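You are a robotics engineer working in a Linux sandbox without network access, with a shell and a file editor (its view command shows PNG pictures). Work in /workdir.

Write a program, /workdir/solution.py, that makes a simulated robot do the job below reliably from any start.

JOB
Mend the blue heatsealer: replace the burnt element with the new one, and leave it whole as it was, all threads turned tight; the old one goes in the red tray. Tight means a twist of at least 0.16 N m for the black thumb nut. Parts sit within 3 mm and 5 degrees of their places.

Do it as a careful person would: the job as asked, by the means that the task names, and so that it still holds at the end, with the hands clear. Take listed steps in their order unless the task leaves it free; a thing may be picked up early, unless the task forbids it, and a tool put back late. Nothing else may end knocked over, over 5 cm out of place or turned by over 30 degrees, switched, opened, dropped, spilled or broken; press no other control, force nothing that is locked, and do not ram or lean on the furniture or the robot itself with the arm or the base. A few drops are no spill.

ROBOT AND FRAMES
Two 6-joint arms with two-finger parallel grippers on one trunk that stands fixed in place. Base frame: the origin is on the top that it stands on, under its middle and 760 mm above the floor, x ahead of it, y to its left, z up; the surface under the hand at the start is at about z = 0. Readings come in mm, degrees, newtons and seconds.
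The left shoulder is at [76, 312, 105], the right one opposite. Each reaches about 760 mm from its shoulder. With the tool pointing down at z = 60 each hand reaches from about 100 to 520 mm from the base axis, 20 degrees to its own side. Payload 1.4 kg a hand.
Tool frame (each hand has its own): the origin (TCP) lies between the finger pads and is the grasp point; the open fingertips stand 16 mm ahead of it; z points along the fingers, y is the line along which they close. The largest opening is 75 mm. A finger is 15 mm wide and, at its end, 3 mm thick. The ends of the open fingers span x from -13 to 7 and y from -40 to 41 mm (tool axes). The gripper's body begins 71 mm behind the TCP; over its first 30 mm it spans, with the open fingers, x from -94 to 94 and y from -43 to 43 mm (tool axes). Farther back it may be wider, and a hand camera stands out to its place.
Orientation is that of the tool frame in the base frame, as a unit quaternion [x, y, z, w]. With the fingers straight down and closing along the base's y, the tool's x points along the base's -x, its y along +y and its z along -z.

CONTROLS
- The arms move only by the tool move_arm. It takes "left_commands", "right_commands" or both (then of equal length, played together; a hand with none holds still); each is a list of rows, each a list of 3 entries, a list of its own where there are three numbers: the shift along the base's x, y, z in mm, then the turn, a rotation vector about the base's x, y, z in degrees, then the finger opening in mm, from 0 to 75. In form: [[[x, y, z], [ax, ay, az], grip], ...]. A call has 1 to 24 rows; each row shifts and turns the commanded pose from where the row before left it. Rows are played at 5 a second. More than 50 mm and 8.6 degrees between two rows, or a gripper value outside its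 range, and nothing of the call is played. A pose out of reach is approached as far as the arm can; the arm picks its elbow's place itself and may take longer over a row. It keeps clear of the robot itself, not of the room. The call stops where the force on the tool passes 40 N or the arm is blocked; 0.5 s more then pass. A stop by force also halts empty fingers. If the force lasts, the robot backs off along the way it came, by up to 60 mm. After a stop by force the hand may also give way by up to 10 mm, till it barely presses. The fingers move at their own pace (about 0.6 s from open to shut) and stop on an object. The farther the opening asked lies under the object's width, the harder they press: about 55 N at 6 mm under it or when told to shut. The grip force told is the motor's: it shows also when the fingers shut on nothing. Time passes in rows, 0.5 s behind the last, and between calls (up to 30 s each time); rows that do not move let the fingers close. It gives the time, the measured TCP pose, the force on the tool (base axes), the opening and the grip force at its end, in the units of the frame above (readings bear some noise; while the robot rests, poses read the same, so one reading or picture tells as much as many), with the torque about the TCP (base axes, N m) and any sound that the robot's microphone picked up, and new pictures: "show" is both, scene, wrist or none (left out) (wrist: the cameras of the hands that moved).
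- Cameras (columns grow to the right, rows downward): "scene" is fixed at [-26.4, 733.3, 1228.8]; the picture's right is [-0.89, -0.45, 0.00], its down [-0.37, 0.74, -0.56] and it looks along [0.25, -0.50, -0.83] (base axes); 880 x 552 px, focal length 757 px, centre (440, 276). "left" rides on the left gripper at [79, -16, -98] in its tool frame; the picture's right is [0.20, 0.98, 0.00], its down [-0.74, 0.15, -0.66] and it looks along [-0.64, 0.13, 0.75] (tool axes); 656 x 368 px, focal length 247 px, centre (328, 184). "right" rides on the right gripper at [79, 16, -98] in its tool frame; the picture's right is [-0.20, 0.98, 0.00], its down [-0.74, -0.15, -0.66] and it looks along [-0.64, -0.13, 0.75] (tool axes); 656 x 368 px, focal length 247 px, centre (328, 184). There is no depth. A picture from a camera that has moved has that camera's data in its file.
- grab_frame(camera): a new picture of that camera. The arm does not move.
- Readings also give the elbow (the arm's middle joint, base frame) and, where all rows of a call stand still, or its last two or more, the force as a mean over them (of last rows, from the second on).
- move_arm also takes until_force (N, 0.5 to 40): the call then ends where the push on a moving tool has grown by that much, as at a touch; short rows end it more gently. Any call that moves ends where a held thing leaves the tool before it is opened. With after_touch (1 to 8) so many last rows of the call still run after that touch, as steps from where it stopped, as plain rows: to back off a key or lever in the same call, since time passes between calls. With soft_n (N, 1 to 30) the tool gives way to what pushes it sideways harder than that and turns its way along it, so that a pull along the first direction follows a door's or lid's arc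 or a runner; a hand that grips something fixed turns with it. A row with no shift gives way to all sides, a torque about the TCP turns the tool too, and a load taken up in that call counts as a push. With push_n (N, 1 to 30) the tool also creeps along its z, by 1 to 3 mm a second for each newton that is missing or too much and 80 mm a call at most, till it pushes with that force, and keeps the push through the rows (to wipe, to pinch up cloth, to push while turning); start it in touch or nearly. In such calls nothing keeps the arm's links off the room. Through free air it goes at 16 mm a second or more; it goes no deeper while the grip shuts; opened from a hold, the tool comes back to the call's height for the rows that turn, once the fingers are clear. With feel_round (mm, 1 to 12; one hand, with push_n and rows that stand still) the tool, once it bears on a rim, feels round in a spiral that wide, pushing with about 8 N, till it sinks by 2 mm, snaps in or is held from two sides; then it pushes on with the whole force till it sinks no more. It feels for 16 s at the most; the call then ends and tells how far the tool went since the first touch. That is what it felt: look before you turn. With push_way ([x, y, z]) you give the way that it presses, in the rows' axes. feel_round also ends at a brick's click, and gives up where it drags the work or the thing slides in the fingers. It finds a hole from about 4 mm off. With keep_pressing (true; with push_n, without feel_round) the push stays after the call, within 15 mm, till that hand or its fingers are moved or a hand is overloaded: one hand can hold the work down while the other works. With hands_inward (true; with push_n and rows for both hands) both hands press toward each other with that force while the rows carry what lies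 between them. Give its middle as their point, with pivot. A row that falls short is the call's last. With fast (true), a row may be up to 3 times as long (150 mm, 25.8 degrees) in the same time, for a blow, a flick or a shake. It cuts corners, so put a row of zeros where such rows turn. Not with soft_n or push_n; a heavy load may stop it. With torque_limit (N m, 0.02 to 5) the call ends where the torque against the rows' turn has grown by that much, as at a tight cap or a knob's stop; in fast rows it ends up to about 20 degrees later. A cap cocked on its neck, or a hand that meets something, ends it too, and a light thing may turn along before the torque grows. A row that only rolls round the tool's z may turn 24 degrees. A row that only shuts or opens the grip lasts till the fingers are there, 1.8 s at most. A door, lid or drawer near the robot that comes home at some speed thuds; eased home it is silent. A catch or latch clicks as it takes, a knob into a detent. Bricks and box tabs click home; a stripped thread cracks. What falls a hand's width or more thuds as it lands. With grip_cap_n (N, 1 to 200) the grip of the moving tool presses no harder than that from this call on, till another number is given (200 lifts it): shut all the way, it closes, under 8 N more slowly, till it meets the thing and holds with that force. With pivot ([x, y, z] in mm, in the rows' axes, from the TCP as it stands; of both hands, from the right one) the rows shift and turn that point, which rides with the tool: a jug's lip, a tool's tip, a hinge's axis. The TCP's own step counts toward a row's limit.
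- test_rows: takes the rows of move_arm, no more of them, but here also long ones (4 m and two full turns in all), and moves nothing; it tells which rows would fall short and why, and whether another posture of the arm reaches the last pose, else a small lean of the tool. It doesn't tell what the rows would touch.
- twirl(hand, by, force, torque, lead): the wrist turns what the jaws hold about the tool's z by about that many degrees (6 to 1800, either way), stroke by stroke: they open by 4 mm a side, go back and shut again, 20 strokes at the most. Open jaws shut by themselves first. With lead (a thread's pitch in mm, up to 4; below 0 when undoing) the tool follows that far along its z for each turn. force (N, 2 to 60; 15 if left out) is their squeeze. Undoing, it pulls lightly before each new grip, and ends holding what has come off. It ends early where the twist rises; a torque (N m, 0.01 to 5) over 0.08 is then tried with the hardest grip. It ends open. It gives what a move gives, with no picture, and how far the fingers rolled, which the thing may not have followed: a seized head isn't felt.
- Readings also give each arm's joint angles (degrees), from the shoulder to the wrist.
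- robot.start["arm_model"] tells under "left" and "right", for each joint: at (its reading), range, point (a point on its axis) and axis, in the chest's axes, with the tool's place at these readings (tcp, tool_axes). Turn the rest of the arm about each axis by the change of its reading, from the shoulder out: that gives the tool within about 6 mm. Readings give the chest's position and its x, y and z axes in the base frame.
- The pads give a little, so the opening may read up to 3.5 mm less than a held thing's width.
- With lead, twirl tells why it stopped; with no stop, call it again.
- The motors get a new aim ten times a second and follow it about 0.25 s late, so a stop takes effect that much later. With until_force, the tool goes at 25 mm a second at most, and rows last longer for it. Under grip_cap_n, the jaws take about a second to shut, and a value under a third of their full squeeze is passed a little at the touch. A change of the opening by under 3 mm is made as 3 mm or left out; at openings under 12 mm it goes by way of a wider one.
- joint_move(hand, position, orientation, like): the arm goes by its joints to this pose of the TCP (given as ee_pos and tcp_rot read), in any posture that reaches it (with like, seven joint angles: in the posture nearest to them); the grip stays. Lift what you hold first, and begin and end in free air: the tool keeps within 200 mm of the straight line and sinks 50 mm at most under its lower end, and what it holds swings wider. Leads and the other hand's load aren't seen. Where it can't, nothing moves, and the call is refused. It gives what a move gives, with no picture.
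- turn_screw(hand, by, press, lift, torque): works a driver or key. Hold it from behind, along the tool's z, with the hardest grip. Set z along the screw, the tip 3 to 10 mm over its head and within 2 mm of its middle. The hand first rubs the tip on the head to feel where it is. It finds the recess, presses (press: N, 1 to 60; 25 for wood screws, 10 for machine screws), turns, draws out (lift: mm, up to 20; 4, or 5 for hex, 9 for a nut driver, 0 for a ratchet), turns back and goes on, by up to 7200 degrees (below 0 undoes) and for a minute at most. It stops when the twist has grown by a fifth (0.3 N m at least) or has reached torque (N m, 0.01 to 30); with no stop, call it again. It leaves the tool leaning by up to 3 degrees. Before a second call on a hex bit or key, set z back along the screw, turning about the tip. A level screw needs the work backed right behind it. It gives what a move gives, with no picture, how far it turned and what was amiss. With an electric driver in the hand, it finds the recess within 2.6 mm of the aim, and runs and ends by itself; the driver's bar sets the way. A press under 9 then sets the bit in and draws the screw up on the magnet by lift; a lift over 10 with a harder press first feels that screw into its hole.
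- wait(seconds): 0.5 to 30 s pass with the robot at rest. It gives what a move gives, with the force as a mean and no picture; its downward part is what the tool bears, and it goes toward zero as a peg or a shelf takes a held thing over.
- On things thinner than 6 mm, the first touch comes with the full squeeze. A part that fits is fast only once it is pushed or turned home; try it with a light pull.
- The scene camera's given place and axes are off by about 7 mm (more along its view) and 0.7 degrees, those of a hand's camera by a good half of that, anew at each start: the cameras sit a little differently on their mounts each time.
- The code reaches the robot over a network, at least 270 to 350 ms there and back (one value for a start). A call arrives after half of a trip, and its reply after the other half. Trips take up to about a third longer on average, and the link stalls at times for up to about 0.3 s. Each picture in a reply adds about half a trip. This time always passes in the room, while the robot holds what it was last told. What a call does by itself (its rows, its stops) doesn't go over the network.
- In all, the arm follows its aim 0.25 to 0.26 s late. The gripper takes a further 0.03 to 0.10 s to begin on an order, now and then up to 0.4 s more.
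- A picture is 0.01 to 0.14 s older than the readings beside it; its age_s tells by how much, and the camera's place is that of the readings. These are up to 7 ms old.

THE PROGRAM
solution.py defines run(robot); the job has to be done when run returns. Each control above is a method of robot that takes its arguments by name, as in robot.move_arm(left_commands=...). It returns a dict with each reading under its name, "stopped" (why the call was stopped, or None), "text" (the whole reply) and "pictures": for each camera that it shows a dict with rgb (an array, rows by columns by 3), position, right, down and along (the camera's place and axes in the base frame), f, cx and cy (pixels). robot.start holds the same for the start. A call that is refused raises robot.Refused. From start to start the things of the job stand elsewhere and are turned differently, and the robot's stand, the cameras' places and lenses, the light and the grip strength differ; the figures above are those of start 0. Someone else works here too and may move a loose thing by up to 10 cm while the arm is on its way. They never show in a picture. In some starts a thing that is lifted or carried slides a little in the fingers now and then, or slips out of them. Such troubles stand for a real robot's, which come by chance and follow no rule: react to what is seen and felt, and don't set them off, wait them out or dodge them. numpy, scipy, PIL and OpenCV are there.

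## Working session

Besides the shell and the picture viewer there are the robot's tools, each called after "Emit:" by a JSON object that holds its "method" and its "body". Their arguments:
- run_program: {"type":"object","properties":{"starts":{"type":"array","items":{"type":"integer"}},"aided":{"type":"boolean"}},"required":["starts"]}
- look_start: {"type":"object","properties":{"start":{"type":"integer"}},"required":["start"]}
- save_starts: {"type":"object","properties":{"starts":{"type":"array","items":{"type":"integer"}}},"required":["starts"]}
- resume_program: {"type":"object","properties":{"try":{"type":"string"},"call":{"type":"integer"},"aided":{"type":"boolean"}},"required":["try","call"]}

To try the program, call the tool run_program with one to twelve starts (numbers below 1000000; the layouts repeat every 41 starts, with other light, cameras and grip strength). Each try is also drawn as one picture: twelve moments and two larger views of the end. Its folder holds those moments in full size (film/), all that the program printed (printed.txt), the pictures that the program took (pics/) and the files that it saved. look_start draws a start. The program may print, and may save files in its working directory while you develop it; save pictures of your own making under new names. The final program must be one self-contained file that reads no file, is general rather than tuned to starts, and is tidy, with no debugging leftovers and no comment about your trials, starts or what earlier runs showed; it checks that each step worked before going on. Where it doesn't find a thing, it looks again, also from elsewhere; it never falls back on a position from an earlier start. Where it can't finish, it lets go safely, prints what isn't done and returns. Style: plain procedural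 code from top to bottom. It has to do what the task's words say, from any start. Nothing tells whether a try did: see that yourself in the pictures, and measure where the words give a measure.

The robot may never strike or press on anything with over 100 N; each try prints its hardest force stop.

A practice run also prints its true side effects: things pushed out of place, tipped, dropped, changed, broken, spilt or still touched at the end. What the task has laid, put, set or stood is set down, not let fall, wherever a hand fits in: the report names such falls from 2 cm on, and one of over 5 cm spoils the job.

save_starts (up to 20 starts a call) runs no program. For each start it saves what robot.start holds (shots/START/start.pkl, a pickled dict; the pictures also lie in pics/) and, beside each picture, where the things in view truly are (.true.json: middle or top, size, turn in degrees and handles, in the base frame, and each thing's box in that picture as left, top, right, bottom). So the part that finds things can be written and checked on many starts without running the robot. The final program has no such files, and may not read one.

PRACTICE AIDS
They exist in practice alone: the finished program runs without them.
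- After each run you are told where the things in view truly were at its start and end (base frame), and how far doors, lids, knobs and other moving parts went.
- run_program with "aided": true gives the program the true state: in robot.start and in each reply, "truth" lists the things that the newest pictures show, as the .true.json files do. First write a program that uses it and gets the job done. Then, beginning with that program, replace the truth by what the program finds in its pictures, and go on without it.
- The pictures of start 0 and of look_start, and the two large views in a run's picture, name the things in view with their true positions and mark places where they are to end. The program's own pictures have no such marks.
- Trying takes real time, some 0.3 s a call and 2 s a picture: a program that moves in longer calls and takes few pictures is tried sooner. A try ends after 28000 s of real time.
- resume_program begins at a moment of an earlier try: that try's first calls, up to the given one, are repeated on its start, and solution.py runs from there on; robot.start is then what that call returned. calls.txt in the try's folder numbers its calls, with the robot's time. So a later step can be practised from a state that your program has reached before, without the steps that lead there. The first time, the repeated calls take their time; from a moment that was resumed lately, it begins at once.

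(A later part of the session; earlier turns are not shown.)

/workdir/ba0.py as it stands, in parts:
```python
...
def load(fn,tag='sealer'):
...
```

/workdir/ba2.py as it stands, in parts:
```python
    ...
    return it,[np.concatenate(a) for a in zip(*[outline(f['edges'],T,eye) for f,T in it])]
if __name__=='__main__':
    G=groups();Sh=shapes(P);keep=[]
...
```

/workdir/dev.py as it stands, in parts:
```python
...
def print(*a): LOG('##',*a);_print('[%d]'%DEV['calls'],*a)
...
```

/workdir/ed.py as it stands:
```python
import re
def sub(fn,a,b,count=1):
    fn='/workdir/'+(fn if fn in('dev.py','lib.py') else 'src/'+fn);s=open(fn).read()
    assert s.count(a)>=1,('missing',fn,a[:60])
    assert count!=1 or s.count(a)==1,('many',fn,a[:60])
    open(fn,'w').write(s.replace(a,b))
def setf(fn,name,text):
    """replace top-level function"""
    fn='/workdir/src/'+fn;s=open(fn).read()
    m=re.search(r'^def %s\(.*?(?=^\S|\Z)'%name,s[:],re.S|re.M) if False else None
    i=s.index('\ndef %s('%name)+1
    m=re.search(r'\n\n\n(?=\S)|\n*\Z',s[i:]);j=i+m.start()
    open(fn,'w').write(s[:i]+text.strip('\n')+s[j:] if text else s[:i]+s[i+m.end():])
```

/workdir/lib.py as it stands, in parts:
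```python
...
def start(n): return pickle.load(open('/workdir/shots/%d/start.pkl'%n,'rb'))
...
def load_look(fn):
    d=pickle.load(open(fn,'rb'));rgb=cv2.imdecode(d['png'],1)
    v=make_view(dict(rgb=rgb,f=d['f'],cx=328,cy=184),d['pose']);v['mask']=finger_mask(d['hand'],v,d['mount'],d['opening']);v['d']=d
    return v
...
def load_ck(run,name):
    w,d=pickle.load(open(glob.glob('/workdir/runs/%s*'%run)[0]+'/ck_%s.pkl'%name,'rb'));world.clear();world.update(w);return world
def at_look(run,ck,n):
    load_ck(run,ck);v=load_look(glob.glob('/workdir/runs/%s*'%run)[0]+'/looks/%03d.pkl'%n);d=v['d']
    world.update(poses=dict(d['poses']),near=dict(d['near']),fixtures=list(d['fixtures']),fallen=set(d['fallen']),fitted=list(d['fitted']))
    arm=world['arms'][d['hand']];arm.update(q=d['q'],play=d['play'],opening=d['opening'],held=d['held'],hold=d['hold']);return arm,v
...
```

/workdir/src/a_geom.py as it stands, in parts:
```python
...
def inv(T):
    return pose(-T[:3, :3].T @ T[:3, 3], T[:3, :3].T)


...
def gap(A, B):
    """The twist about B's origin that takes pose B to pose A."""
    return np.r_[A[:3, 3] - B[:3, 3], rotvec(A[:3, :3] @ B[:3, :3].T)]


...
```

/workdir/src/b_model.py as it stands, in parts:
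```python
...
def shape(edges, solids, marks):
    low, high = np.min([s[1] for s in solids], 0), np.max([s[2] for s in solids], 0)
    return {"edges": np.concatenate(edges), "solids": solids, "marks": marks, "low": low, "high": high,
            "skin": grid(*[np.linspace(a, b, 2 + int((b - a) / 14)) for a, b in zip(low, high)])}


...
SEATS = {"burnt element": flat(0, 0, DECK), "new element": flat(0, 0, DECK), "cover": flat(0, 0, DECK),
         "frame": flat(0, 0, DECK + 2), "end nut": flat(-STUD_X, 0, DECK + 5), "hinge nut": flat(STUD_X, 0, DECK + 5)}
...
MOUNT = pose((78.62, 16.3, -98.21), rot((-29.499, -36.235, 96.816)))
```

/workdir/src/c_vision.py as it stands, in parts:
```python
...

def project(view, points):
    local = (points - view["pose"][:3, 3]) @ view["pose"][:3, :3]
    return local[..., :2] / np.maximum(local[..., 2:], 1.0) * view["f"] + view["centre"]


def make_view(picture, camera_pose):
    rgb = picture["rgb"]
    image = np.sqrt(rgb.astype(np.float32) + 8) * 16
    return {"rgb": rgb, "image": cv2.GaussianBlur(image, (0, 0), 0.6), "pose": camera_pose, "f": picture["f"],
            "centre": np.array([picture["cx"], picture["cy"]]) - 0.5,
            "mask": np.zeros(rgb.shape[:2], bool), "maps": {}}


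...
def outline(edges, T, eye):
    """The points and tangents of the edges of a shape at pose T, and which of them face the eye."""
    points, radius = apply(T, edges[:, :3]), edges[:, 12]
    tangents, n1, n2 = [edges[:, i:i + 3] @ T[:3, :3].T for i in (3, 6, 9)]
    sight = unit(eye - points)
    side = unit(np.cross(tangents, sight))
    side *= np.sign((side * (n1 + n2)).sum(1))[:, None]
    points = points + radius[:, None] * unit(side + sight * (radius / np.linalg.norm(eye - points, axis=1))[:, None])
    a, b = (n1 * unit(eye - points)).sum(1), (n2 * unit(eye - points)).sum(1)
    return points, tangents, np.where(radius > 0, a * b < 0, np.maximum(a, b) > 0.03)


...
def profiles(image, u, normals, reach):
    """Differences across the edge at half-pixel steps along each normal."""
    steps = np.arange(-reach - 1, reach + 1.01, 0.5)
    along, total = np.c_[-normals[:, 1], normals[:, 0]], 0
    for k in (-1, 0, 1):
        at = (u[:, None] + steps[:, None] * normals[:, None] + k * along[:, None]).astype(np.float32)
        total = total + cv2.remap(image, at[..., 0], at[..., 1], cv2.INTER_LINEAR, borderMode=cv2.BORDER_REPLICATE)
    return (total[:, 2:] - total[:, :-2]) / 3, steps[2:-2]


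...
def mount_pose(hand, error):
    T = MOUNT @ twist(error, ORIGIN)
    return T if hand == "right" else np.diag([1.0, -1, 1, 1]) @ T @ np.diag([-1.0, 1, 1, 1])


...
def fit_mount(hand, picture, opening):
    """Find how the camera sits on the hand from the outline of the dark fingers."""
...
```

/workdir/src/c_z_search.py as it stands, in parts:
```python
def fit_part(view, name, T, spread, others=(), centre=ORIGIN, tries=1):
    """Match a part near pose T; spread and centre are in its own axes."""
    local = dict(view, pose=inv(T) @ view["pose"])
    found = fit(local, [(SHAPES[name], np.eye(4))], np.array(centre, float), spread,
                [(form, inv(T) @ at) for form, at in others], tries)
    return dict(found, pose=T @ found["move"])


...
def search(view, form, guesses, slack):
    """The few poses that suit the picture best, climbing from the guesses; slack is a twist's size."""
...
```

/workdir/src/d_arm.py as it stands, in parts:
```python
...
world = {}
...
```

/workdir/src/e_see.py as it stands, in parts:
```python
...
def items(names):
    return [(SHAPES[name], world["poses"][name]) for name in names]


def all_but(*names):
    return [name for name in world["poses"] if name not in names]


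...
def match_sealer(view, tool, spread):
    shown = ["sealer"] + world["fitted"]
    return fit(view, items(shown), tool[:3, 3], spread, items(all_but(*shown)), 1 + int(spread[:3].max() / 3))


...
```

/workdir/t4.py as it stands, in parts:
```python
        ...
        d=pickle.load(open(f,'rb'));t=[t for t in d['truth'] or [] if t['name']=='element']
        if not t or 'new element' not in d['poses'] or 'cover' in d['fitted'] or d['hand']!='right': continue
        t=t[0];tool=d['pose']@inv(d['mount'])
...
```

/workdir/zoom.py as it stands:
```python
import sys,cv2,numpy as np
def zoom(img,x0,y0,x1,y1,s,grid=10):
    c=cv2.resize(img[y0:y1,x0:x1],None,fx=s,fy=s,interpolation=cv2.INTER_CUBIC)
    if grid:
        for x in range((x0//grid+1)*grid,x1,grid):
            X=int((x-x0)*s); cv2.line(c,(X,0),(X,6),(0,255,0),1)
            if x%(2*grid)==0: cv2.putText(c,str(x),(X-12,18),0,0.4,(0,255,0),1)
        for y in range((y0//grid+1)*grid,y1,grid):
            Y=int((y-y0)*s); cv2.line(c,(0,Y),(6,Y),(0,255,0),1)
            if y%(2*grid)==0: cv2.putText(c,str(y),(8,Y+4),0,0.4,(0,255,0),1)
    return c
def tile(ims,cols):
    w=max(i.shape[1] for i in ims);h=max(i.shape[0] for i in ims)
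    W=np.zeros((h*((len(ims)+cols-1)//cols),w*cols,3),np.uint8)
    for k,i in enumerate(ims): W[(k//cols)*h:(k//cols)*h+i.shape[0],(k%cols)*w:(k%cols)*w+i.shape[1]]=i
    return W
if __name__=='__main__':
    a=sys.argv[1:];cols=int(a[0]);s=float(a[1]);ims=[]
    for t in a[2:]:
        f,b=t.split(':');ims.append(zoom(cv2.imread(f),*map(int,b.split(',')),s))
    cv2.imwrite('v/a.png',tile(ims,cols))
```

View /workdir/v/a.png

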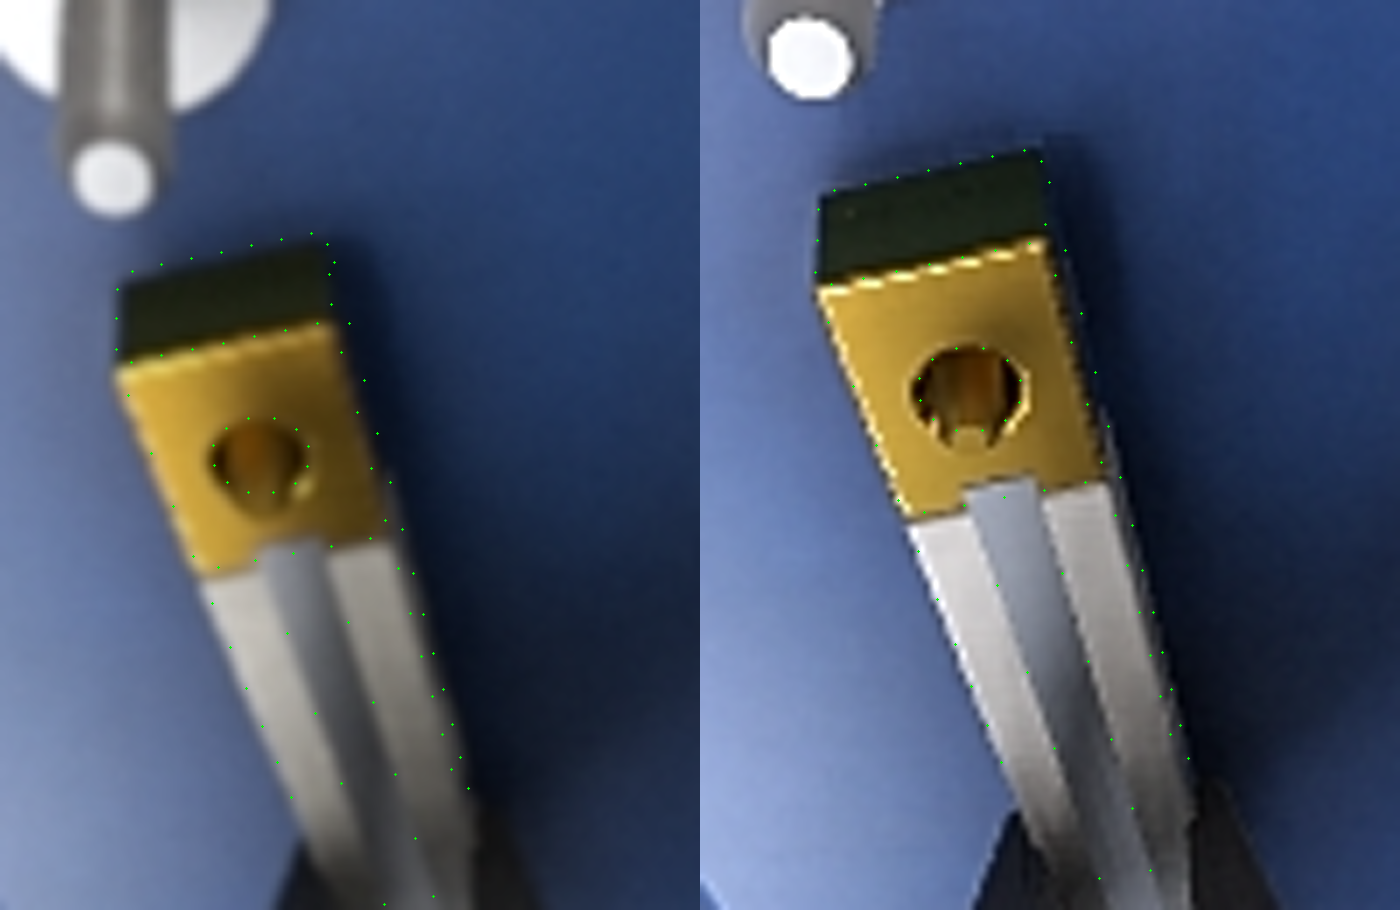

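```bash
cd /workdir && cat > t5.py <<'E'
from lib import *
import lib,inspect
D=pickle.load(open('el.pkl','rb'))
src=open('src/c_vision.py').read()
def variant(thr,lin):
    s=src.replace('np.maximum(a, b) > 0.03','np.maximum(a, b) > %g'%thr)
    if lin: s=s.replace('''    return (total[:, 2:] - total[:, :-2]) / 3, steps[2:-2]''','''    mean = total.mean(1, keepdims=True)
    total = total * total / (2 * mean)
    return (total[:, 2:] - total[:, :-2]) / 3, steps[2:-2]''').replace('cv2.GaussianBlur(image, (0, 0), 0.6)','np.sqrt(cv2.GaussianBlur(image**2, (0, 0), 0.6))')
    exec(s,lib.__dict__)
def ev(tag):
    R={}
    for o in D:
        v=lib.make_view(dict(rgb=o['rgb'],f=o['f'],cx=328,cy=184),o['pose']);v['mask']=o['mask']
        r=lib.fit_part(v,'new element',o['T'],[6,1,4,.8,.05,.5],tries=2)
        R.setdefault((o['held'],o['run'][9:]),[]).append((r['pose'][2,3]-o['T'][2,3],r['share']))
    for h in (True,False):
        k=[k for k in R if k[0]==h];m=np.array([np.mean(R[x],0) for x in k])
        print(tag,h,m[:,0].round(1),'rms %.2f share %.2f min %.2f'%(np.sqrt((m[:,0]**2).mean()),m[:,1].mean(),m[:,1].min()))
if __name__=='__main__':
  for thr,lin in ((.03,0),(.2,0),(.03,1),(.2,1),(.3,1)):
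    variant(thr,lin);ev('%g %d'%(thr,lin))
E
python t5.py
```

```text
0.03 0 True [1.8 0.5 0.5 0.5 0.9 0.9 0.5 1.6 1.  0.7 3.2 1.1] rms 1.34 share 0.90 min 0.68
0.03 0 False [2.6 0.7 0.4 0.7 0.7 0.4 0.7 0.6 0.3 0.4 2.6 1.2] rms 1.21 share 0.82 min 0.78
0.2 0 True [2.2 0.4 0.5 0.4 0.8 0.8 0.5 1.1 0.7 0.6 3.3 0.5] rms 1.28 share 0.90 min 0.71
0.2 0 False [4.  0.5 0.7 0.5 2.  1.8 0.6 1.6 0.3 1.2 3.5 1.6] rms 1.90 share 0.82 min 0.79
0.03 1 True [1.4 0.5 0.4 0.5 0.4 0.4 0.4 1.2 1.  0.5 2.4 0.4] rms 0.98 share 0.90 min 0.78
0.03 1 False [1.9 0.6 1.5 0.6 1.1 0.9 0.6 1.7 0.2 0.6 1.8 0.7] rms 1.15 share 0.82 min 0.77
0.2 1 True [1.6 0.3 0.5 0.3 0.4 0.4 0.4 1.  0.7 0.5 2.5 0.1] rms 0.98 share 0.92 min 0.81
0.2 1 False [3.6 0.6 0.4 0.6 1.4 1.3 0.7 0.7 0.1 0.8 3.6 0.7] rms 1.65 share 0.83 min 0.80
0.3 1 True [1.6 0.4 0.5 0.4 0.5 0.5 0.4 1.  0.7 0.5 2.5 0.1] rms 0.98 share 0.93 min 0.83
0.3 1 False [3.6 0.6 0.4 0.6 1.4 1.3 0.7 0.7 0.1 0.8 3.6 0.7] rms 1.65 share 0.83 min 0.80
```

```bash
cd /workdir && for s in 7 0; do awk '/===== fit the new element/{exit}1' runs/021_start$s/log.txt | grep "check \|held " | cut -c1-125 | sed 's/\[(.*//' | tail -22; echo; done
```

```text
[75|169]     held end nut 0.93 n40 (-188.0 8.7 11.2|0.1 -0.2 -66.3) slid [ 0.1 -0.  -0.5 -0.  -0.   0. ] 
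[80|177]     check end nut True 0.91 n59 (-191.5 10.4 -1.4|0.0 0.3 -66.9) 
[89|199]     check hinge nut True 0.96 n60 (114.1 0.0 65.0|0.2 -0.2 0.0) 
[151|333]     held hinge nut 1.00 n42 (113.6 0.0 88.5|-0.2 0.0 -43.7) slid [-0.5  0.4 -0.2  0.1  0.  -0. ] 
[154|343]     held hinge nut 0.93 n39 (183.9 94.7 12.0|-0.1 -0.1 -167.9) slid [ 0.2  0.1 -0.3  0.   0.  -0. ] 
[159|351]     check hinge nut True 0.96 n60 (185.8 95.8 -0.1|-0.3 0.2 -167.7) 
[162|364]     check frame True 0.92 n253 (0.1 0.0 62.1|-0.2 0.1 -0.0) 
[164|366]     check frame True 0.90 n263 (0.1 0.1 62.2|-0.0 0.1 0.0) 
[169|374]     held frame 0.89 n248 (-0.1 -0.4 80.9|0.3 0.2 0.1) slid [-0.3 -0.3  0.1  0.2 -0.   0.1] 
[172|384]     held frame 0.86 n239 (90.3 168.5 7.7|0.5 0.5 -0.6) slid [ 0.2 -0.2 -0.5  0.   0.  -0. ] 
[177|392]     check frame True 0.97 n271 (95.8 168.2 0.6|-0.4 0.2 0.0) 
[179|398]     check cover True 0.91 n154 (-0.3 0.0 60.4|-0.7 0.1 0.0) 
[181|401]     check cover True 0.93 n144 (-0.2 0.1 60.4|-0.6 -0.0 -0.0) 
[192|415]     held cover 0.61 n62 (0.4 -1.0 83.0|-0.2 -0.1 -0.2) slid [ 0.1 -0.3  1.1 -0.1 -0.  -0.2] 
[194|422]     held cover 0.60 n64 (39.0 102.0 8.0|0.3 0.2 -0.2) slid [-0.3 -0.2  0.2 -0.2  0.  -0. ] 
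[199|431]     check cover True 0.87 n159 (39.5 101.1 0.5|-0.6 0.1 -0.2) 
[201|436]     check burnt element True 0.85 n192 (-0.7 0.3 60.5|-1.1 0.2 0.2) 
[203|439]     check burnt element False 0.71 n162 (-0.8 0.3 60.7|-1.5 0.0 0.1) 
[203|439]     check burnt element True 0.77 n175 (-0.5 -0.1 60.4|-3.7 -0.1 0.1) 
[214|453]     held burnt element 0.79 n89 (0.3 -0.4 81.4|-3.6 -0.0 0.0) slid [ 1.5 -0.4  0.7  0.  -0.  -0. ] 
[218|469]     held burnt element 0.78 n87 (-308.6 -34.5 12.7|-0.1 1.0 -89.7) slid [-0.1  0.2  0.7  0.   0.   0.2] 
[223|477]     check burnt element True 0.83 n187 (-312.3 -43.3 6.3|-0.4 -0.5 -90.0) 

[79|181]     held end nut 0.70 n30 (-110.9 -0.2 86.9|-0.5 0.1 23.9) slid [ 2.9 -0.4 -1.6  0.   0.   0. ] 
[82|190]     held end nut 0.95 n39 (-187.8 10.0 13.3|-0.0 -0.0 -65.1) slid [-0.7 -0.2  0.7 -0.1 -0.  -0. ] 
[87|198]     check end nut True 0.79 n51 (-188.7 10.3 -1.7|-0.2 -0.4 -65.0) 
[96|220]     check hinge nut True 0.87 n54 (114.1 -0.2 64.7|0.4 -0.2 0.0) 
[156|351]     held hinge nut 0.67 n27 (114.5 -0.6 85.1|-0.0 0.3 -41.2) slid [ 1.   0.2 -0.6 -0.1 -0.  -0. ] 
[159|363]     held hinge nut 0.91 n37 (184.7 94.3 11.2|-0.1 0.2 -164.3) slid [ 0.3  0.3  0.1  0.   0.  -0. ] 
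[164|371]     check hinge nut True 0.84 n54 (186.1 95.7 -1.4|-0.1 0.1 -164.5) 
[167|383]     check frame True 0.95 n255 (-0.1 -0.0 62.1|-0.2 0.1 0.0) 
[169|386]     check frame True 0.89 n262 (0.0 0.0 62.2|-0.3 0.0 0.0) 
[181|402]     held frame 0.83 n237 (-0.7 -0.5 80.5|0.5 0.4 0.1) slid [ 0.  -0.3  0.1  0.1 -0.   0.1] 
[184|411]     held frame 0.89 n239 (88.8 168.4 7.3|0.4 0.9 -0.5) slid [ 0.3 -0.2 -0.6 -0.1  0.  -0. ] 
[189|419]     check frame True 0.97 n271 (93.8 169.2 1.1|-0.4 0.2 0.1) 
[191|425]     check cover True 0.93 n164 (-0.2 -0.0 60.2|-0.5 0.1 -0.0) 
[193|428]     check cover True 0.92 n147 (-0.2 -0.0 60.3|-0.4 -0.0 -0.0) 
[201|439]     held cover 0.74 n75 (0.2 -0.3 81.1|-0.2 -0.1 -0.1) slid [ 0.1 -0.4 -0.3 -0.   0.  -0.2] 
[203|445]     held cover 0.74 n81 (38.9 102.1 8.9|0.4 0.4 0.3) slid [-0.4 -0.   0.2 -0.1  0.   0.1] 
[208|453]     check cover True 0.88 n161 (40.7 100.9 0.8|-0.5 0.2 0.1) 
[210|459]     check burnt element True 0.89 n180 (-0.4 0.4 60.5|-0.8 0.1 0.1) 
[212|462]     check burnt element True 0.79 n160 (-0.3 0.5 60.4|-1.1 0.1 -0.0) 
[220|472]     held burnt element 0.77 n97 (-0.9 0.3 81.8|0.1 0.0 0.1) slid [-0.6 -0.4  1.2 -0.1 -0.   0.1] 
[224|488]     held burnt element 0.81 n102 (-308.9 -34.4 11.6|-0.2 1.2 -89.5) slid [ 0.5  0.  -0.6 -0.   0.   0.3] 
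[229|497]     check burnt element True 0.84 n182 (-309.5 -40.9 4.6|-0.7 0.3 -89.9) 
```

```bash
cd /workdir && ls shots | wc -l && cat > t6.py <<'E'
from lib import *
def sharp(rgb):
    g=rgb.astype(np.float32).mean(2)
    def gr(s):
        im=cv2.GaussianBlur(g,(0,0),s) if s else g
        return np.hypot(cv2.Sobel(im,-1,1,0,ksize=1),cv2.Sobel(im,-1,0,1,ksize=1))
    a,b=gr(0),gr(1.5)
    m=(b>np.percentile(b,96))&(a>=cv2.dilate(a,np.ones((3,3)))*0.9)
    r=np.median(a[m]/b[m]);s=np.sqrt(1.5**2/(r*r-1))
    d=g-cv2.GaussianBlur(g,(0,0),1.5)
    return s,1.48*np.median(np.abs(d[b<2]))
if __name__=='__main__':
  out=[]
  for n in sorted(map(int,os.listdir('shots'))):
    st=start(n);out.append('%d: '%n+' '.join('%.2f/%.1f'%sharp(st['pictures'][h]['rgb']) for h in('right','left')))
  print(' | '.join(out))
  for s in (0,7,10,22):
    print(s,['%.2f/%.1f'%sharp(load_look('runs/021_start%d/looks/%03d.pkl'%(s,n))['rgb']) for n in (1,5,9,30,36,44,48)])
E
python t6.py
```

```text
40
0: 1.03/1.2 0.97/0.9 | 1: 0.63/0.7 0.89/1.7 | 2: 0.59/1.8 0.96/0.8 | 3: 0.56/2.0 0.79/1.0 | 4: 0.70/0.9 0.73/0.8 | 5: 0.57/1.2 0.93/1.0 | 6: 0.71/0.7 0.64/1.1 | 7: 1.02/0.7 0.57/1.0 | 8: 0.60/1.7 0.60/0.8 | 9: 0.76/1.0 0.96/0.5 | 10: 0.64/0.9 0.65/2.1 | 11: 0.89/0.7 0.83/1.7 | 12: 0.56/1.0 0.74/1.0 | 13: 0.74/1.5 0.55/1.2 | 14: 0.92/0.8 0.84/1.4 | 15: 0.67/0.7 0.71/1.8 | 16: 1.07/0.6 0.98/1.2 | 17: 0.81/0.7 0.94/0.8 | 18: 0.60/1.9 0.59/1.0 | 19: 0.62/2.1 0.77/0.8 | 20: 0.74/1.1 0.58/1.0 | 21: 0.61/0.7 0.74/0.6 | 22: 0.72/0.9 0.61/0.7 | 23: 0.56/1.1 0.74/0.7 | 24: 0.66/0.6 0.76/2.0 | 25: 0.71/0.9 0.74/1.0 | 26: 0.73/1.1 0.75/0.6 | 27: 0.74/0.6 0.78/1.2 | 28: 0.69/0.6 0.71/1.7 | 29: 0.64/1.1 0.56/0.7 | 30: 0.75/1.0 0.75/1.6 | 31: 0.98/2.0 0.53/0.9 | 32: 1.08/1.3 0.55/2.0 | 33: 1.04/0.9 0.74/1.2 |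 34: 0.72/1.2 0.57/0.6 | 35: 0.85/2.0 0.76/1.1 | 36: 0.64/2.0 0.70/0.6 | 37: 0.70/0.8 0.77/1.1 | 38: 0.73/1.7 0.98/2.1 | 39: 0.96/0.9 0.55/1.8
0 ['1.00/1.2', '0.98/1.2', '1.01/1.2', '1.01/1.2', '1.00/1.2', '1.01/1.2', '0.97/1.2']
7 ['1.01/0.7', '1.01/0.6', '0.98/0.6', '0.98/0.7', '0.98/0.7', '0.99/0.7', '0.99/0.7']
10 ['0.58/0.9', '0.59/0.9', '0.54/0.9', '0.56/0.9', '0.55/0.9', '0.56/0.9', '0.57/0.9']
22 ['0.70/0.9', '0.73/0.9', '0.67/0.9', '0.70/0.9', '0.71/0.9', '0.72/0.9', '0.70/0.9']
```

```bash
cd /workdir && cat > t7.py <<'E'
from lib import *
import lib
from t6 import sharp
from t5 import D,ev
src=open('src/c_vision.py').read()
lib.sharp=sharp
def variant(thr,lin,k):
    s=src.replace('np.maximum(a, b) > 0.03','np.maximum(a, b) > %g'%thr)
    if lin: s=s.replace('''    return (total[:, 2:] - total[:, :-2]) / 3, steps[2:-2]''','''    total = total * total / (2 * total.mean(1, keepdims=True))
    return (total[:, 2:] - total[:, :-2]) / 3, steps[2:-2]''')
    s=s.replace('''    image = np.sqrt(rgb.astype(np.float32) + 8) * 16
''','''    fine,coarse=[cv2.GaussianBlur(rgb.astype(np.float32),(0,0),s) for s in (.6,1.2)]
    image=np.sqrt(np.maximum(fine+%g*max(sharp(rgb)[0]**2-.36,0)*(fine-coarse),0)+8)*16
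'''%k).replace('cv2.GaussianBlur(image, (0, 0), 0.6)','image')
    exec(s,lib.__dict__)
for thr,lin,k in ((.03,1,1),(.03,1,2),(.03,1,3),(.03,1,5),(.03,0,3),(.2,1,3)):
    variant(thr,lin,k);ev('%g %d %g'%(thr,lin,k))
E
python t7.py
```

```text
0.03 1 1 True [1.4 0.5 0.4 0.5 0.4 0.4 0.4 1.2 1.  0.5 2.3 0.3] rms 0.96 share 0.90 min 0.78
0.03 1 1 False [2.  0.6 1.5 0.6 1.2 0.9 0.6 1.8 0.2 0.6 1.8 0.7] rms 1.18 share 0.82 min 0.77
0.03 1 2 True [1.3 0.5 0.4 0.5 0.5 0.5 0.4 1.2 1.  0.6 2.2 0.3] rms 0.95 share 0.91 min 0.79
0.03 1 2 False [2.2 0.6 1.5 0.6 1.1 0.8 0.6 1.7 0.2 1.5 1.8 0.7] rms 1.25 share 0.83 min 0.77
0.03 1 3 True [1.3 0.5 0.4 0.5 0.5 0.5 0.4 1.1 1.  0.5 2.2 0.3] rms 0.93 share 0.91 min 0.80
0.03 1 3 False [2.2 0.6 1.5 0.6 1.1 0.8 0.6 1.7 0.2 1.5 2.  0.6] rms 1.26 share 0.83 min 0.77
0.03 1 5 True [1.2 0.5 0.4 0.5 0.6 0.6 0.4 1.2 1.  0.5 2.2 0.3] rms 0.92 share 0.91 min 0.85
0.03 1 5 False [2.  0.6 1.5 0.6 1.  0.7 0.6 1.7 0.2 1.5 1.9 0.7] rms 1.23 share 0.83 min 0.77
0.03 0 3 True [2.1 0.6 0.9 0.6 1.2 1.2 0.7 1.7 1.2 0.7 3.1 1. ] rms 1.43 share 0.89 min 0.71
0.03 0 3 False [3.3 0.6 1.6 0.6 0.9 0.7 0.5 0.6 0.4 0.8 2.8 1.2] rms 1.49 share 0.82 min 0.79
0.2 1 3 True [ 1.4  0.3  0.5  0.3  0.4  0.4  0.4  1.   0.7  0.5  2.2 -0.1] rms 0.89 share 0.93 min 0.85
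0.2 1 3 False [3.4 0.6 0.4 0.6 1.2 1.1 0.7 0.7 0.1 0.8 3.4 0.8] rms 1.56 share 0.83 min 0.81
```

```bash
cd /workdir && cat > t7.py <<'E'
from lib import *
import lib
from t6 import sharp
from t5 import D,ev
src=open('src/c_vision.py').read()
lib.sharp=sharp
def variant(thr,g,k):
    s=src.replace('np.maximum(a, b) > 0.03','np.maximum(a, b) > %g'%thr)
    s=s.replace('''    return (total[:, 2:] - total[:, :-2]) / 3, steps[2:-2]''','''    total = total / 3
    mean = total.mean(1, keepdims=True)
    total = mean * (total / mean) ** %g / %g
    return total[:, 2:] - total[:, :-2], steps[2:-2]'''%(2*g,2*g))
    s=s.replace('''    image = np.sqrt(rgb.astype(np.float32) + 8) * 16
''','''    fine,coarse=[cv2.GaussianBlur((rgb.astype(np.float32)+8)**%g,(0,0),s) for s in (.6,1.2)]
    image=np.maximum(fine+%g*max(sharp(rgb)[0]**2-.36,0)*(fine-coarse),fine/3)**(0.5/%g)*16
'''%(g,k,g)).replace('cv2.GaussianBlur(image, (0, 0), 0.6)','image')
    exec(s,lib.__dict__)
if __name__=='__main__':
  for thr,g,k in ((.03,1.5,0),(.03,2.2,0),(.03,2.2,2),(.2,2.2,0),(.2,2.2,2)):
    variant(thr,g,k);ev('%g %g %g'%(thr,g,k))
E
python t7.py; python - <<'E'
from lib import *
D=pickle.load(open('el.pkl','rb'));print(sorted({(o['run'][9:],round(o['f'],1)) for o in D}))
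for s in (0,7,10,1):
    load_ck('021_start%d'%s,6);print(s,gap(world['arms']['right']['mount'],MOUNT))
E
```

```text
0.03 1.5 0 True [0.4 0.4 0.3 0.4 0.3 0.3 0.3 0.9 0.9 0.5 1.8 0. ] rms 0.72 share 0.90 min 0.85
0.03 1.5 0 False [1.  0.5 0.3 0.5 0.8 0.6 0.6 1.6 0.1 0.3 2.  0.5] rms 0.90 share 0.82 min 0.76
0.03 2.2 0 True [ 0.1  0.3  0.2  0.3  0.2  0.2  0.1  0.7  0.9  0.5  1.  -0.1] rms 0.50 share 0.89 min 0.83
0.03 2.2 0 False [0.7 0.4 0.1 0.4 0.5 0.4 0.3 1.4 0.  1.1 1.3 0.4] rms 0.73 share 0.80 min 0.75
0.03 2.2 2 True [ 0.1  0.3  0.2  0.3  0.2  0.2  0.1  0.7  0.9  0.5  0.9 -0. ] rms 0.48 share 0.89 min 0.85
0.03 2.2 2 False [0.7 0.4 0.1 0.4 0.5 0.3 0.3 1.4 0.  1.1 1.2 0.3] rms 0.71 share 0.80 min 0.76
0.2 2.2 0 True [ 0.1  0.3  0.2  0.3  0.1  0.1  0.2  0.8  0.5  0.6  1.  -0.1] rms 0.45 share 0.93 min 0.88
0.2 2.2 0 False [ 0.8  0.4  0.2  0.4  0.5  0.4  0.3  0.3 -0.1  1.1  1.4  0.4] rms 0.64 share 0.82 min 0.78
0.2 2.2 2 True [ 0.2  0.3  0.2  0.3  0.2  0.2  0.2  0.7  0.5  0.6  0.9 -0.2] rms 0.43 share 0.93 min 0.88
0.2 2.2 2 False [ 0.7  0.4  0.2  0.4  0.5  0.4  0.3  0.3 -0.1  1.1  1.3  0.3] rms 0.60 share 0.83 min 0.78
[('0', 246.6), ('1', 246.6), ('10', 246.6), ('18', 246.6), ('2', 246.6), ('22', 246.6), ('3', 246.6), ('4', 246.6), ('5', 246.6), ('6', 246.6), ('7', 246.6), ('9', 246.6)]
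0 [-2.96 -3.33  0.26  0.22  0.29  0.04]
7 [ 2.5  -0.57 -1.88 -0.03  0.11 -0.02]
10 [-1.96 -2.4   1.61  0.31  0.07 -0.21]
1 [ 0.91 -0.55  6.96  0.21 -0.19  0.17]
```

```bash
cd /workdir && cat > t8.py <<'E'
from lib import *
import lib,re
from t7 import variant
from t6 import sharp
C=[]
for run in sorted(glob.glob('runs/021_*')):
    n=None;k={}
    for l in open(run+'/log.txt'):
        m=re.search(r'look (\d+) sealer',l)
        if m: n=int(m[1])
        m=re.search(r'(check|held) (end nut|hinge nut|frame|cover|burnt element) (True )?[\d.]+ n',l)
        if m and k.get((m[1],m[2]),0)<3: k[m[1],m[2]]=k.get((m[1],m[2]),0)+1;C.append((run[5:],n,m[1],m[2]))
L=[]
for run,n,kind,name in C:
    arm,v=at_look(run,6,n)
    if name in world['poses']: L.append((run,kind,name,v,dict(world['poses']),list(world['fitted']),sharp(v['rgb'])[0]))
def ev(tag):
    R={}
    for run,kind,name,v0,poses,fitted,sh in L:
        world.update(poses=poses,fitted=fitted)
        v=lib.make_view(dict(rgb=v0['rgb'],f=v0['f'],cx=328,cy=184),v0['pose']);v['mask']=v0['mask']
        f=lib.match_sealer(v,v['pose']@inv(v0['d']['mount']),np.array([2.5,2.5,2.5,.5,.5,.5]))
        if f['count']>50: R.setdefault(('sealer',sh>.85),[]).append((f['share'],0))
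        if f['share']>.68: v['pose']=inv(f['move'])@v['pose']
        T=poses[name]
        if kind=='held':
            T=v['pose']@inv(v0['d']['mount'])@v0['d']['hold']
            r=lib.fit_part(v,name,T,[6,.6,4,.8,.05,.4],items(all_but(name)),tries=3);e=r['twist'][2]
        else:
            r=lib.fit_part(v,name,T,[3,3,1.5,1.5,1,1.5],items(all_but(name)),tries=2);z=r['pose'][2,3];e=z-(SEATS[name][2,3] if z>40 else 0)
            if abs(e)>3.5: continue
        R.setdefault((kind[0]+' '+name.split()[-1][:5],sh>.85),[]).append((r['share'],e))
    print(tag)
    for b in (False,True): print('  ',' | '.join('%s %.2f/%.2f z%.1f±%.1f'%(k[0],np.mean(R[k],0)[0],np.min(R[k],0)[0],np.mean(R[k],0)[1],np.std(R[k],0)[1]) for k in sorted(R) if k[1]==b))
if __name__=='__main__':
  for a in ((.03,.5,0),(.2,2.2,0),(.2,2.2,2)):
    variant(*a);ev(a)
E
time python t8.py
```

```text
Traceback (most recent call last):
  File "/workdir/t8.py", line 37, in <module>
    variant(*a);ev(a)
                ~~^^^
  File "/workdir/t8.py", line 27, in ev
    T=v['pose']@inv(v0['d']['mount'])@v0['d']['hold']
      ~~~~~~~~~~~~~~~~~~~~~~~~~~~~~~~^~~~~~~~~~~~~~~~
ValueError: matmul: Input operand 1 does not have enough dimensions (has 0, gufunc core with signature (n?,k),(k,m?)->(n?,m?) requires 1)

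real	0m21.703s
user	0m27.289s
sys	0m2.939s
```

```bash
cd /workdir && sed -i "s/if name in world\['poses'\]: L.append/if name in world['poses'] and (kind=='check' or v['d']['held']==name): L.append/" t8.py && time python t8.py
```

```text
(0.03, 0.5, 0)
   c cover 0.96/0.89 z-0.0±0.2 | c eleme 0.90/0.82 z0.1±0.2 | c frame 0.97/0.94 z0.2±0.5 | c nut 0.89/0.00 z-0.3±0.4 | h cover 0.91/0.73 z0.5±0.5 | h eleme 0.89/0.79 z0.0±0.4 | h frame 0.94/0.51 z-0.0±0.7 | h nut 0.92/0.46 z0.4±1.1 | sealer 0.91/0.74 z0.0±0.0
   c cover 0.89/0.81 z0.4±0.2 | c eleme 0.83/0.78 z0.5±0.1 | c frame 0.93/0.89 z0.3±0.2 | c nut 0.88/0.78 z-0.8±0.5 | h cover 0.67/0.60 z0.4±0.5 | h eleme 0.78/0.75 z0.4±0.8 | h frame 0.87/0.83 z-0.2±0.3 | h nut 0.81/0.62 z-0.6±1.3 | sealer 0.82/0.70 z0.0±0.0
(0.2, 2.2, 0)
   c cover 0.95/0.92 z-0.3±0.3 | c eleme 0.90/0.86 z-0.2±0.2 | c frame 0.97/0.94 z0.1±0.5 | c nut 0.86/0.00 z-0.0±0.3 | h cover 0.92/0.77 z0.3±0.6 | h eleme 0.89/0.83 z0.0±0.5 | h frame 0.92/0.49 z-0.0±0.8 | h nut 0.91/0.44 z0.9±0.9 | sealer 0.91/0.75 z0.0±0.0
   c cover 0.93/0.90 z-0.0±0.2 | c eleme 0.84/0.82 z-0.2±0.2 | c frame 0.94/0.91 z0.1±0.6 | c nut 0.86/0.71 z-0.2±0.6 | h cover 0.80/0.74 z-0.1±0.6 | h eleme 0.84/0.82 z-0.2±0.6 | h frame 0.91/0.89 z-0.7±0.2 | h nut 0.90/0.65 z0.6±1.4 | sealer 0.85/0.71 z0.0±0.0
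(0.2, 2.2, 2)
   c cover 0.96/0.92 z-0.3±0.3 | c eleme 0.91/0.86 z-0.2±0.2 | c frame 0.97/0.94 z0.1±0.5 | c nut 0.87/0.00 z-0.0±0.3 | h cover 0.93/0.78 z0.3±0.6 | h eleme 0.90/0.85 z0.0±0.5 | h frame 0.92/0.49 z-0.0±0.8 | h nut 0.91/0.44 z0.9±0.9 | sealer 0.91/0.76 z0.0±0.0
   c cover 0.95/0.94 z-0.1±0.2 | c eleme 0.88/0.85 z-0.2±0.2 | c frame 0.97/0.94 z0.0±0.6 | c nut 0.89/0.77 z-0.1±0.6 | h cover 0.85/0.79 z-0.1±0.6 | h eleme 0.90/0.88 z-0.1±0.5 | h frame 0.93/0.90 z-0.7±0.2 | h nut 0.91/0.67 z0.7±1.4 | sealer 0.88/0.71 z0.0±0.0
real	7m34.231s
user	13m19.880s
sys	0m18.505s
```

```bash
cd /workdir && cat > e4.py <<'E'
from ed import *
setf('c_vision.py','make_view','''
def softness(rgb):
    """The variance of the camera's blur, from how much some more blur flattens the strongest edges."""
    grey = rgb.astype(np.float32).mean(2)
    sharp, soft = [np.hypot(*np.gradient(image)) for image in (grey, cv2.GaussianBlur(grey, (0, 0), 1.5))]
    edges = (soft >= np.percentile(soft, 96)) & (sharp >= 0.9 * cv2.dilate(sharp, np.ones((3, 3))))
    return 1.5 ** 2 / max(float(np.median(sharp[edges] / (soft[edges] + 1e-6))) ** 2 - 1, 1.7)


def make_view(picture, camera_pose):
    """A picture with its blur evened out in linear light, and its shadows lifted."""
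    rgb = picture["rgb"]
    fine, coarse = [cv2.GaussianBlur((rgb.astype(np.float32) + 8) ** GAMMA, (0, 0), size) for size in (0.6, 1.2)]
    light = np.maximum(fine + 2 * max(softness(rgb) - 0.36, 0) * (fine - coarse), fine / 3)
    return {"rgb": rgb, "image": 16 * light ** (0.5 / GAMMA), "pose": camera_pose, "f": picture["f"],
            "centre": np.array([picture["cx"], picture["cy"]]) - 0.5,
            "mask": np.zeros(rgb.shape[:2], bool), "maps": {}}
''')
sub('c_vision.py','def project(view','GAMMA = 2.2\n\n\ndef project(view')
sub('c_vision.py','np.maximum(a, b) > 0.03','np.maximum(a, b) > 0.2')
sub('c_vision.py','"""Differences across the edge at half-pixel steps along each normal."""','"""Differences across the edge, in linear light, at half-pixel steps along each normal."""')
sub('c_vision.py','''    return (total[:, 2:] - total[:, :-2]) / 3, steps[2:-2]''','''    mean = total.mean(1, keepdims=True)
    light = (total / mean) ** (2 * GAMMA) * mean / (6 * GAMMA)
    return light[:, 2:] - light[:, :-2], steps[2:-2]''')
E
python e4.py; python - <<'E'
from lib import *
for s in (0,7,10,1,16,31,32,33,38,2,3):
    st=start(s);o=[]
    for h in('right','left'):
        m,sh=fit_mount(h,st['pictures'][h],75.);o.append('%.2f %s'%(sh,gap(m,mount_pose(h,np.zeros(6))).round(1)))
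    print(s,'%.2f'%softness(st['pictures']['right']['rgb'])**.5,*o)
E
grep -h "held " runs/021_*/log.txt | awk '{for(i=1;i<=NF;i++) if($i ~ /^n[0-9]+$/ && $(i-1)<0.62) print}' | cut -c1-130 | head; awk '/===== fit the cover/,/===== fit the frame/' runs/021_start22/log.txt | grep -v "creep\|sealer sp" | cut -c1-170 | head -24
```

```text
0 1.03 0.93 [-2.9 -3.2 -0.7  0.3  0.2  0. ] 0.99 [-0.3  0.5 -4.5 -0.2 -0.2  0.1]
7 1.02 0.95 [ 2.5 -0.6 -2.2  0.   0.  -0.1] 1.00 [ 5.4  0.6 -4.   0.  -0.1 -0.1]
10 0.64 0.96 [-1.9 -2.2  1.7  0.4 -0.  -0.1] 0.99 [ 1.1 -2.9  2.3  0.3  0.2  0.1]
1 0.63 0.98 [ 0.9  0.4 -5.1 -0.1 -0.2 -0.1] 1.00 [-1.1 -3.9 -2.5 -0.2  0.1  0.2]
16 1.07 0.92 [-4.9 -3.2  7.9 -0.1  0.1  0.2] 0.89 [ 4.8 -1.  -4.9  0.2 -0.   0.3]
31 0.98 0.95 [ 0.1  6.3 -6.5 -0.  -0.  -0. ] 0.99 [ 4.3 -3.6 -5.1 -0.2  0.   0.4]
32 1.08 0.96 [-2.  -3.1 -3.3  0.5 -0.2 -0.1] 0.99 [-0.5  2.6  1.2  0.   0.  -0. ]
33 1.04 0.95 [ 2.7 -0.  -3.6  0.1  0.2  0.2] 0.88 [-2.3  2.7 -1.6 -0.  -0.2  0. ]
38 0.73 0.96 [-9.4  4.1 10.8 -0.  -0.1 -0.1] 0.99 [ 3.   0.5 -8.5  0.1  0.2  0. ]
2 0.59 0.89 [ 2.6  4.3 -3.7  0.1 -0.4 -0.2] 0.99 [ 2.4  2.6 -2.9 -0.1  0.   0.2]
3 0.56 0.93 [ 4.4  0.9 -3.9  0.3  0.4 -0.3] 0.95 [-3.3  1.3  2.   0.  -0.2  0.1]
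[154|345]     held hinge nut 0.53 n24 (113.8 0.3 87.7|0.3 0.1 -35.2) slid [0. 0. 0. 0. 0. 0.] [([348.0, 103.0, 96.0], 38.0, 1), ([
[157|356]     held hinge nut 0.39 n16 (184.4 106.4 12.4|-0.2 -0.0 -155.7) slid [0. 0. 0. 0. 0. 0.] [([246.0, 174.0, 20.0], -83.0, 
[495|941]     held hinge nut 0.49 n22 (186.5 103.9 7.6|-0.3 0.4 -164.9) slid [0. 0. 0. 0. 0. 0.] [([248.0, 176.0, 17.0], -84.0, 5)
[499|952]     held hinge nut 0.56 n23 (112.0 1.7 81.5|-0.2 0.6 -100.2) slid [0. 0. 0. 0. 0. 0.] [([350.0, 102.0, 91.0], -20.0, 5),
[502|956]     held hinge nut 0.49 n20 (114.2 -0.2 79.3|0.0 -0.4 -100.0) slid [0. 0. 0. 0. 0. 0.] [([351.0, 104.0, 89.0], -19.0, 5)
[512|968]     held hinge nut 0.49 n21 (114.0 -0.0 76.2|-0.2 -0.3 -100.1) slid [0. 0. 0. 0. 0. 0.] [([351.0, 104.0, 86.0], -20.0, 5
[525|983]     held hinge nut 0.39 n17 (111.8 1.1 68.5|-0.5 -0.0 -100.1) slid [0. 0. 0. 0. 0. 0.] [([350.0, 102.0, 78.0], -22.0, 0)
[529|988]     held hinge nut 0.41 n18 (112.3 1.2 68.9|-0.1 0.3 -100.2) slid [0. 0. 0. 0. 0. 0.] [([350.0, 102.0, 78.0], -22.0, 0),
[156|336]     held hinge nut 0.61 n26 (114.6 -1.8 84.4|-0.3 0.0 -42.4) slid [ 1.   0.  -1.8 -0.1 -0.  -0. ] [([401.0, 152.0, 93.0]
[192|415]     held cover 0.61 n62 (0.4 -1.0 83.0|-0.2 -0.1 -0.2) slid [ 0.1 -0.3  1.1 -0.1 -0.  -0.2] [([401.0, 39.0, 88.0], -90.0
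[258|524] ===== fit the cover
[258|524]   grip cover x -45 pitch 20 at (38.9 100.0 0.3|-0.1 -0.1 -0.2)
[258|524]   plan 4
[260|530]     check cover True 0.93 n163 (38.9 100.2 0.3|-0.1 -0.2 -0.1) [([250.0, 128.0, 5.0], -90.0, 0)]
[262|533]     check cover True 0.91 n155 (38.7 100.2 0.4|-0.0 -0.2 -0.2) [([250.0, 128.0, 5.0], -90.0, 0)]
[267|540]     held cover 0.97 n98 (39.0 98.5 8.7|0.1 -0.0 -0.2) slid [-0.4 -0.2  0.9  0.   0.   0.2] [([252.0, 129.0, 13.0], -90.0, 0)]
[267|540]   took cover opening 16.4 {7 calls}
[268|545]   carried to (0.0 -0.7 73.5|0.0 0.0 -0.1) at (0.3 -0.7 84.7|-0.3 -0.0 -0.1) {1 calls}
[270|547]     held cover 0.87 n87 (-1.1 -1.6 73.3|0.5 -2.0 -0.3) slid [ 0.1  0.  -0.   0.2 -0.  -0. ] [([352.0, 88.0, 78.0], -90.0, 2)]
[275|554]     held cover 0.86 n85 (-0.5 0.3 70.5|0.2 -2.2 -0.1) slid [-0.  -0.   0.1  0.2 -0.  -0. ] [([350.0, 89.0, 75.0], -90.0, 2)]
[286|566]     held cover 0.86 n89 (0.3 -1.9 71.7|-0.3 -2.8 -0.2) slid [ 0.2 -0.  -0.2  0.1  0.  -0.1] [([352.0, 90.0, 77.0], -90.0, 3)]
[310|592]   sink (2.0, 9.0) False {34 calls}
[312|595]     held cover 0.88 n84 (-0.3 -2.5 74.2|0.0 0.3 -0.4) slid [-0.6 -0.  -1.8  0.2  2.7 -0.1] [([353.0, 90.0, 79.0], -90.0, 1)]
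[318|602]     held cover 0.88 n86 (-0.7 -1.2 72.8|0.2 -2.4 -0.2) slid [ 0.  -0.   0.   0.1  0.  -0. ] [([351.0, 89.0, 78.0], -90.0, 2)]
[333|619]     held cover 0.74 n76 (1.7 -2.0 71.6|-0.3 -2.8 -0.2) slid [1.7 0.  0.2 0.2 0.  0.1] [([352.0, 90.0, 76.0], -90.0, 2)]
[357|646]   sink (2.0, 9.0) False {34 calls}
[359|649]     held cover 0.79 n79 (-1.5 -1.9 74.5|0.2 -0.2 -0.2) slid [-2.2 -0.1 -1.6 -0.1  2.2 -0.1] [([352.0, 89.0, 79.0], -90.0, 0)]
[372|664]     held cover 0.75 n77 (0.4 -1.8 72.7|-0.0 -2.4 -0.2) slid [ 0. -0. -0. -0.  0. -0.] [([352.0, 90.0, 77.0], -90.0, 2)]
[389|682]     held cover 0.73 n76 (1.0 -2.5 71.4|-0.3 -2.7 -0.1) slid [ 0.2  0.1  0.2 -0.  -0.   0.1] [([353.0, 91.0, 76.0], -90.0, 2)]
[413|709]   sink (2.0, 9.0) False {34 calls}
[413|709] ## trouble: the cover does not go on
[414|714]   carried to (40.0 100.0 0.0|0.0 0.0 0.0) at (40.3 99.1 14.5|-0.0 -0.3 -0.2) {1 calls}
[415|715]     held cover 0.96 n93 (39.2 99.3 13.7|-0.1 0.8 -0.2) slid [-0.9 -0.  -0.6 -0.1  1.1  0. ] [([251.0, 130.0, 18.0], -90.0, 1)]
[420|724]     check cover True 0.98 n163 (42.7 99.4 0.7|-0.1 -0.2 -0.7) [([251.0, 132.0, 5.0], -91.0, 0)]
```

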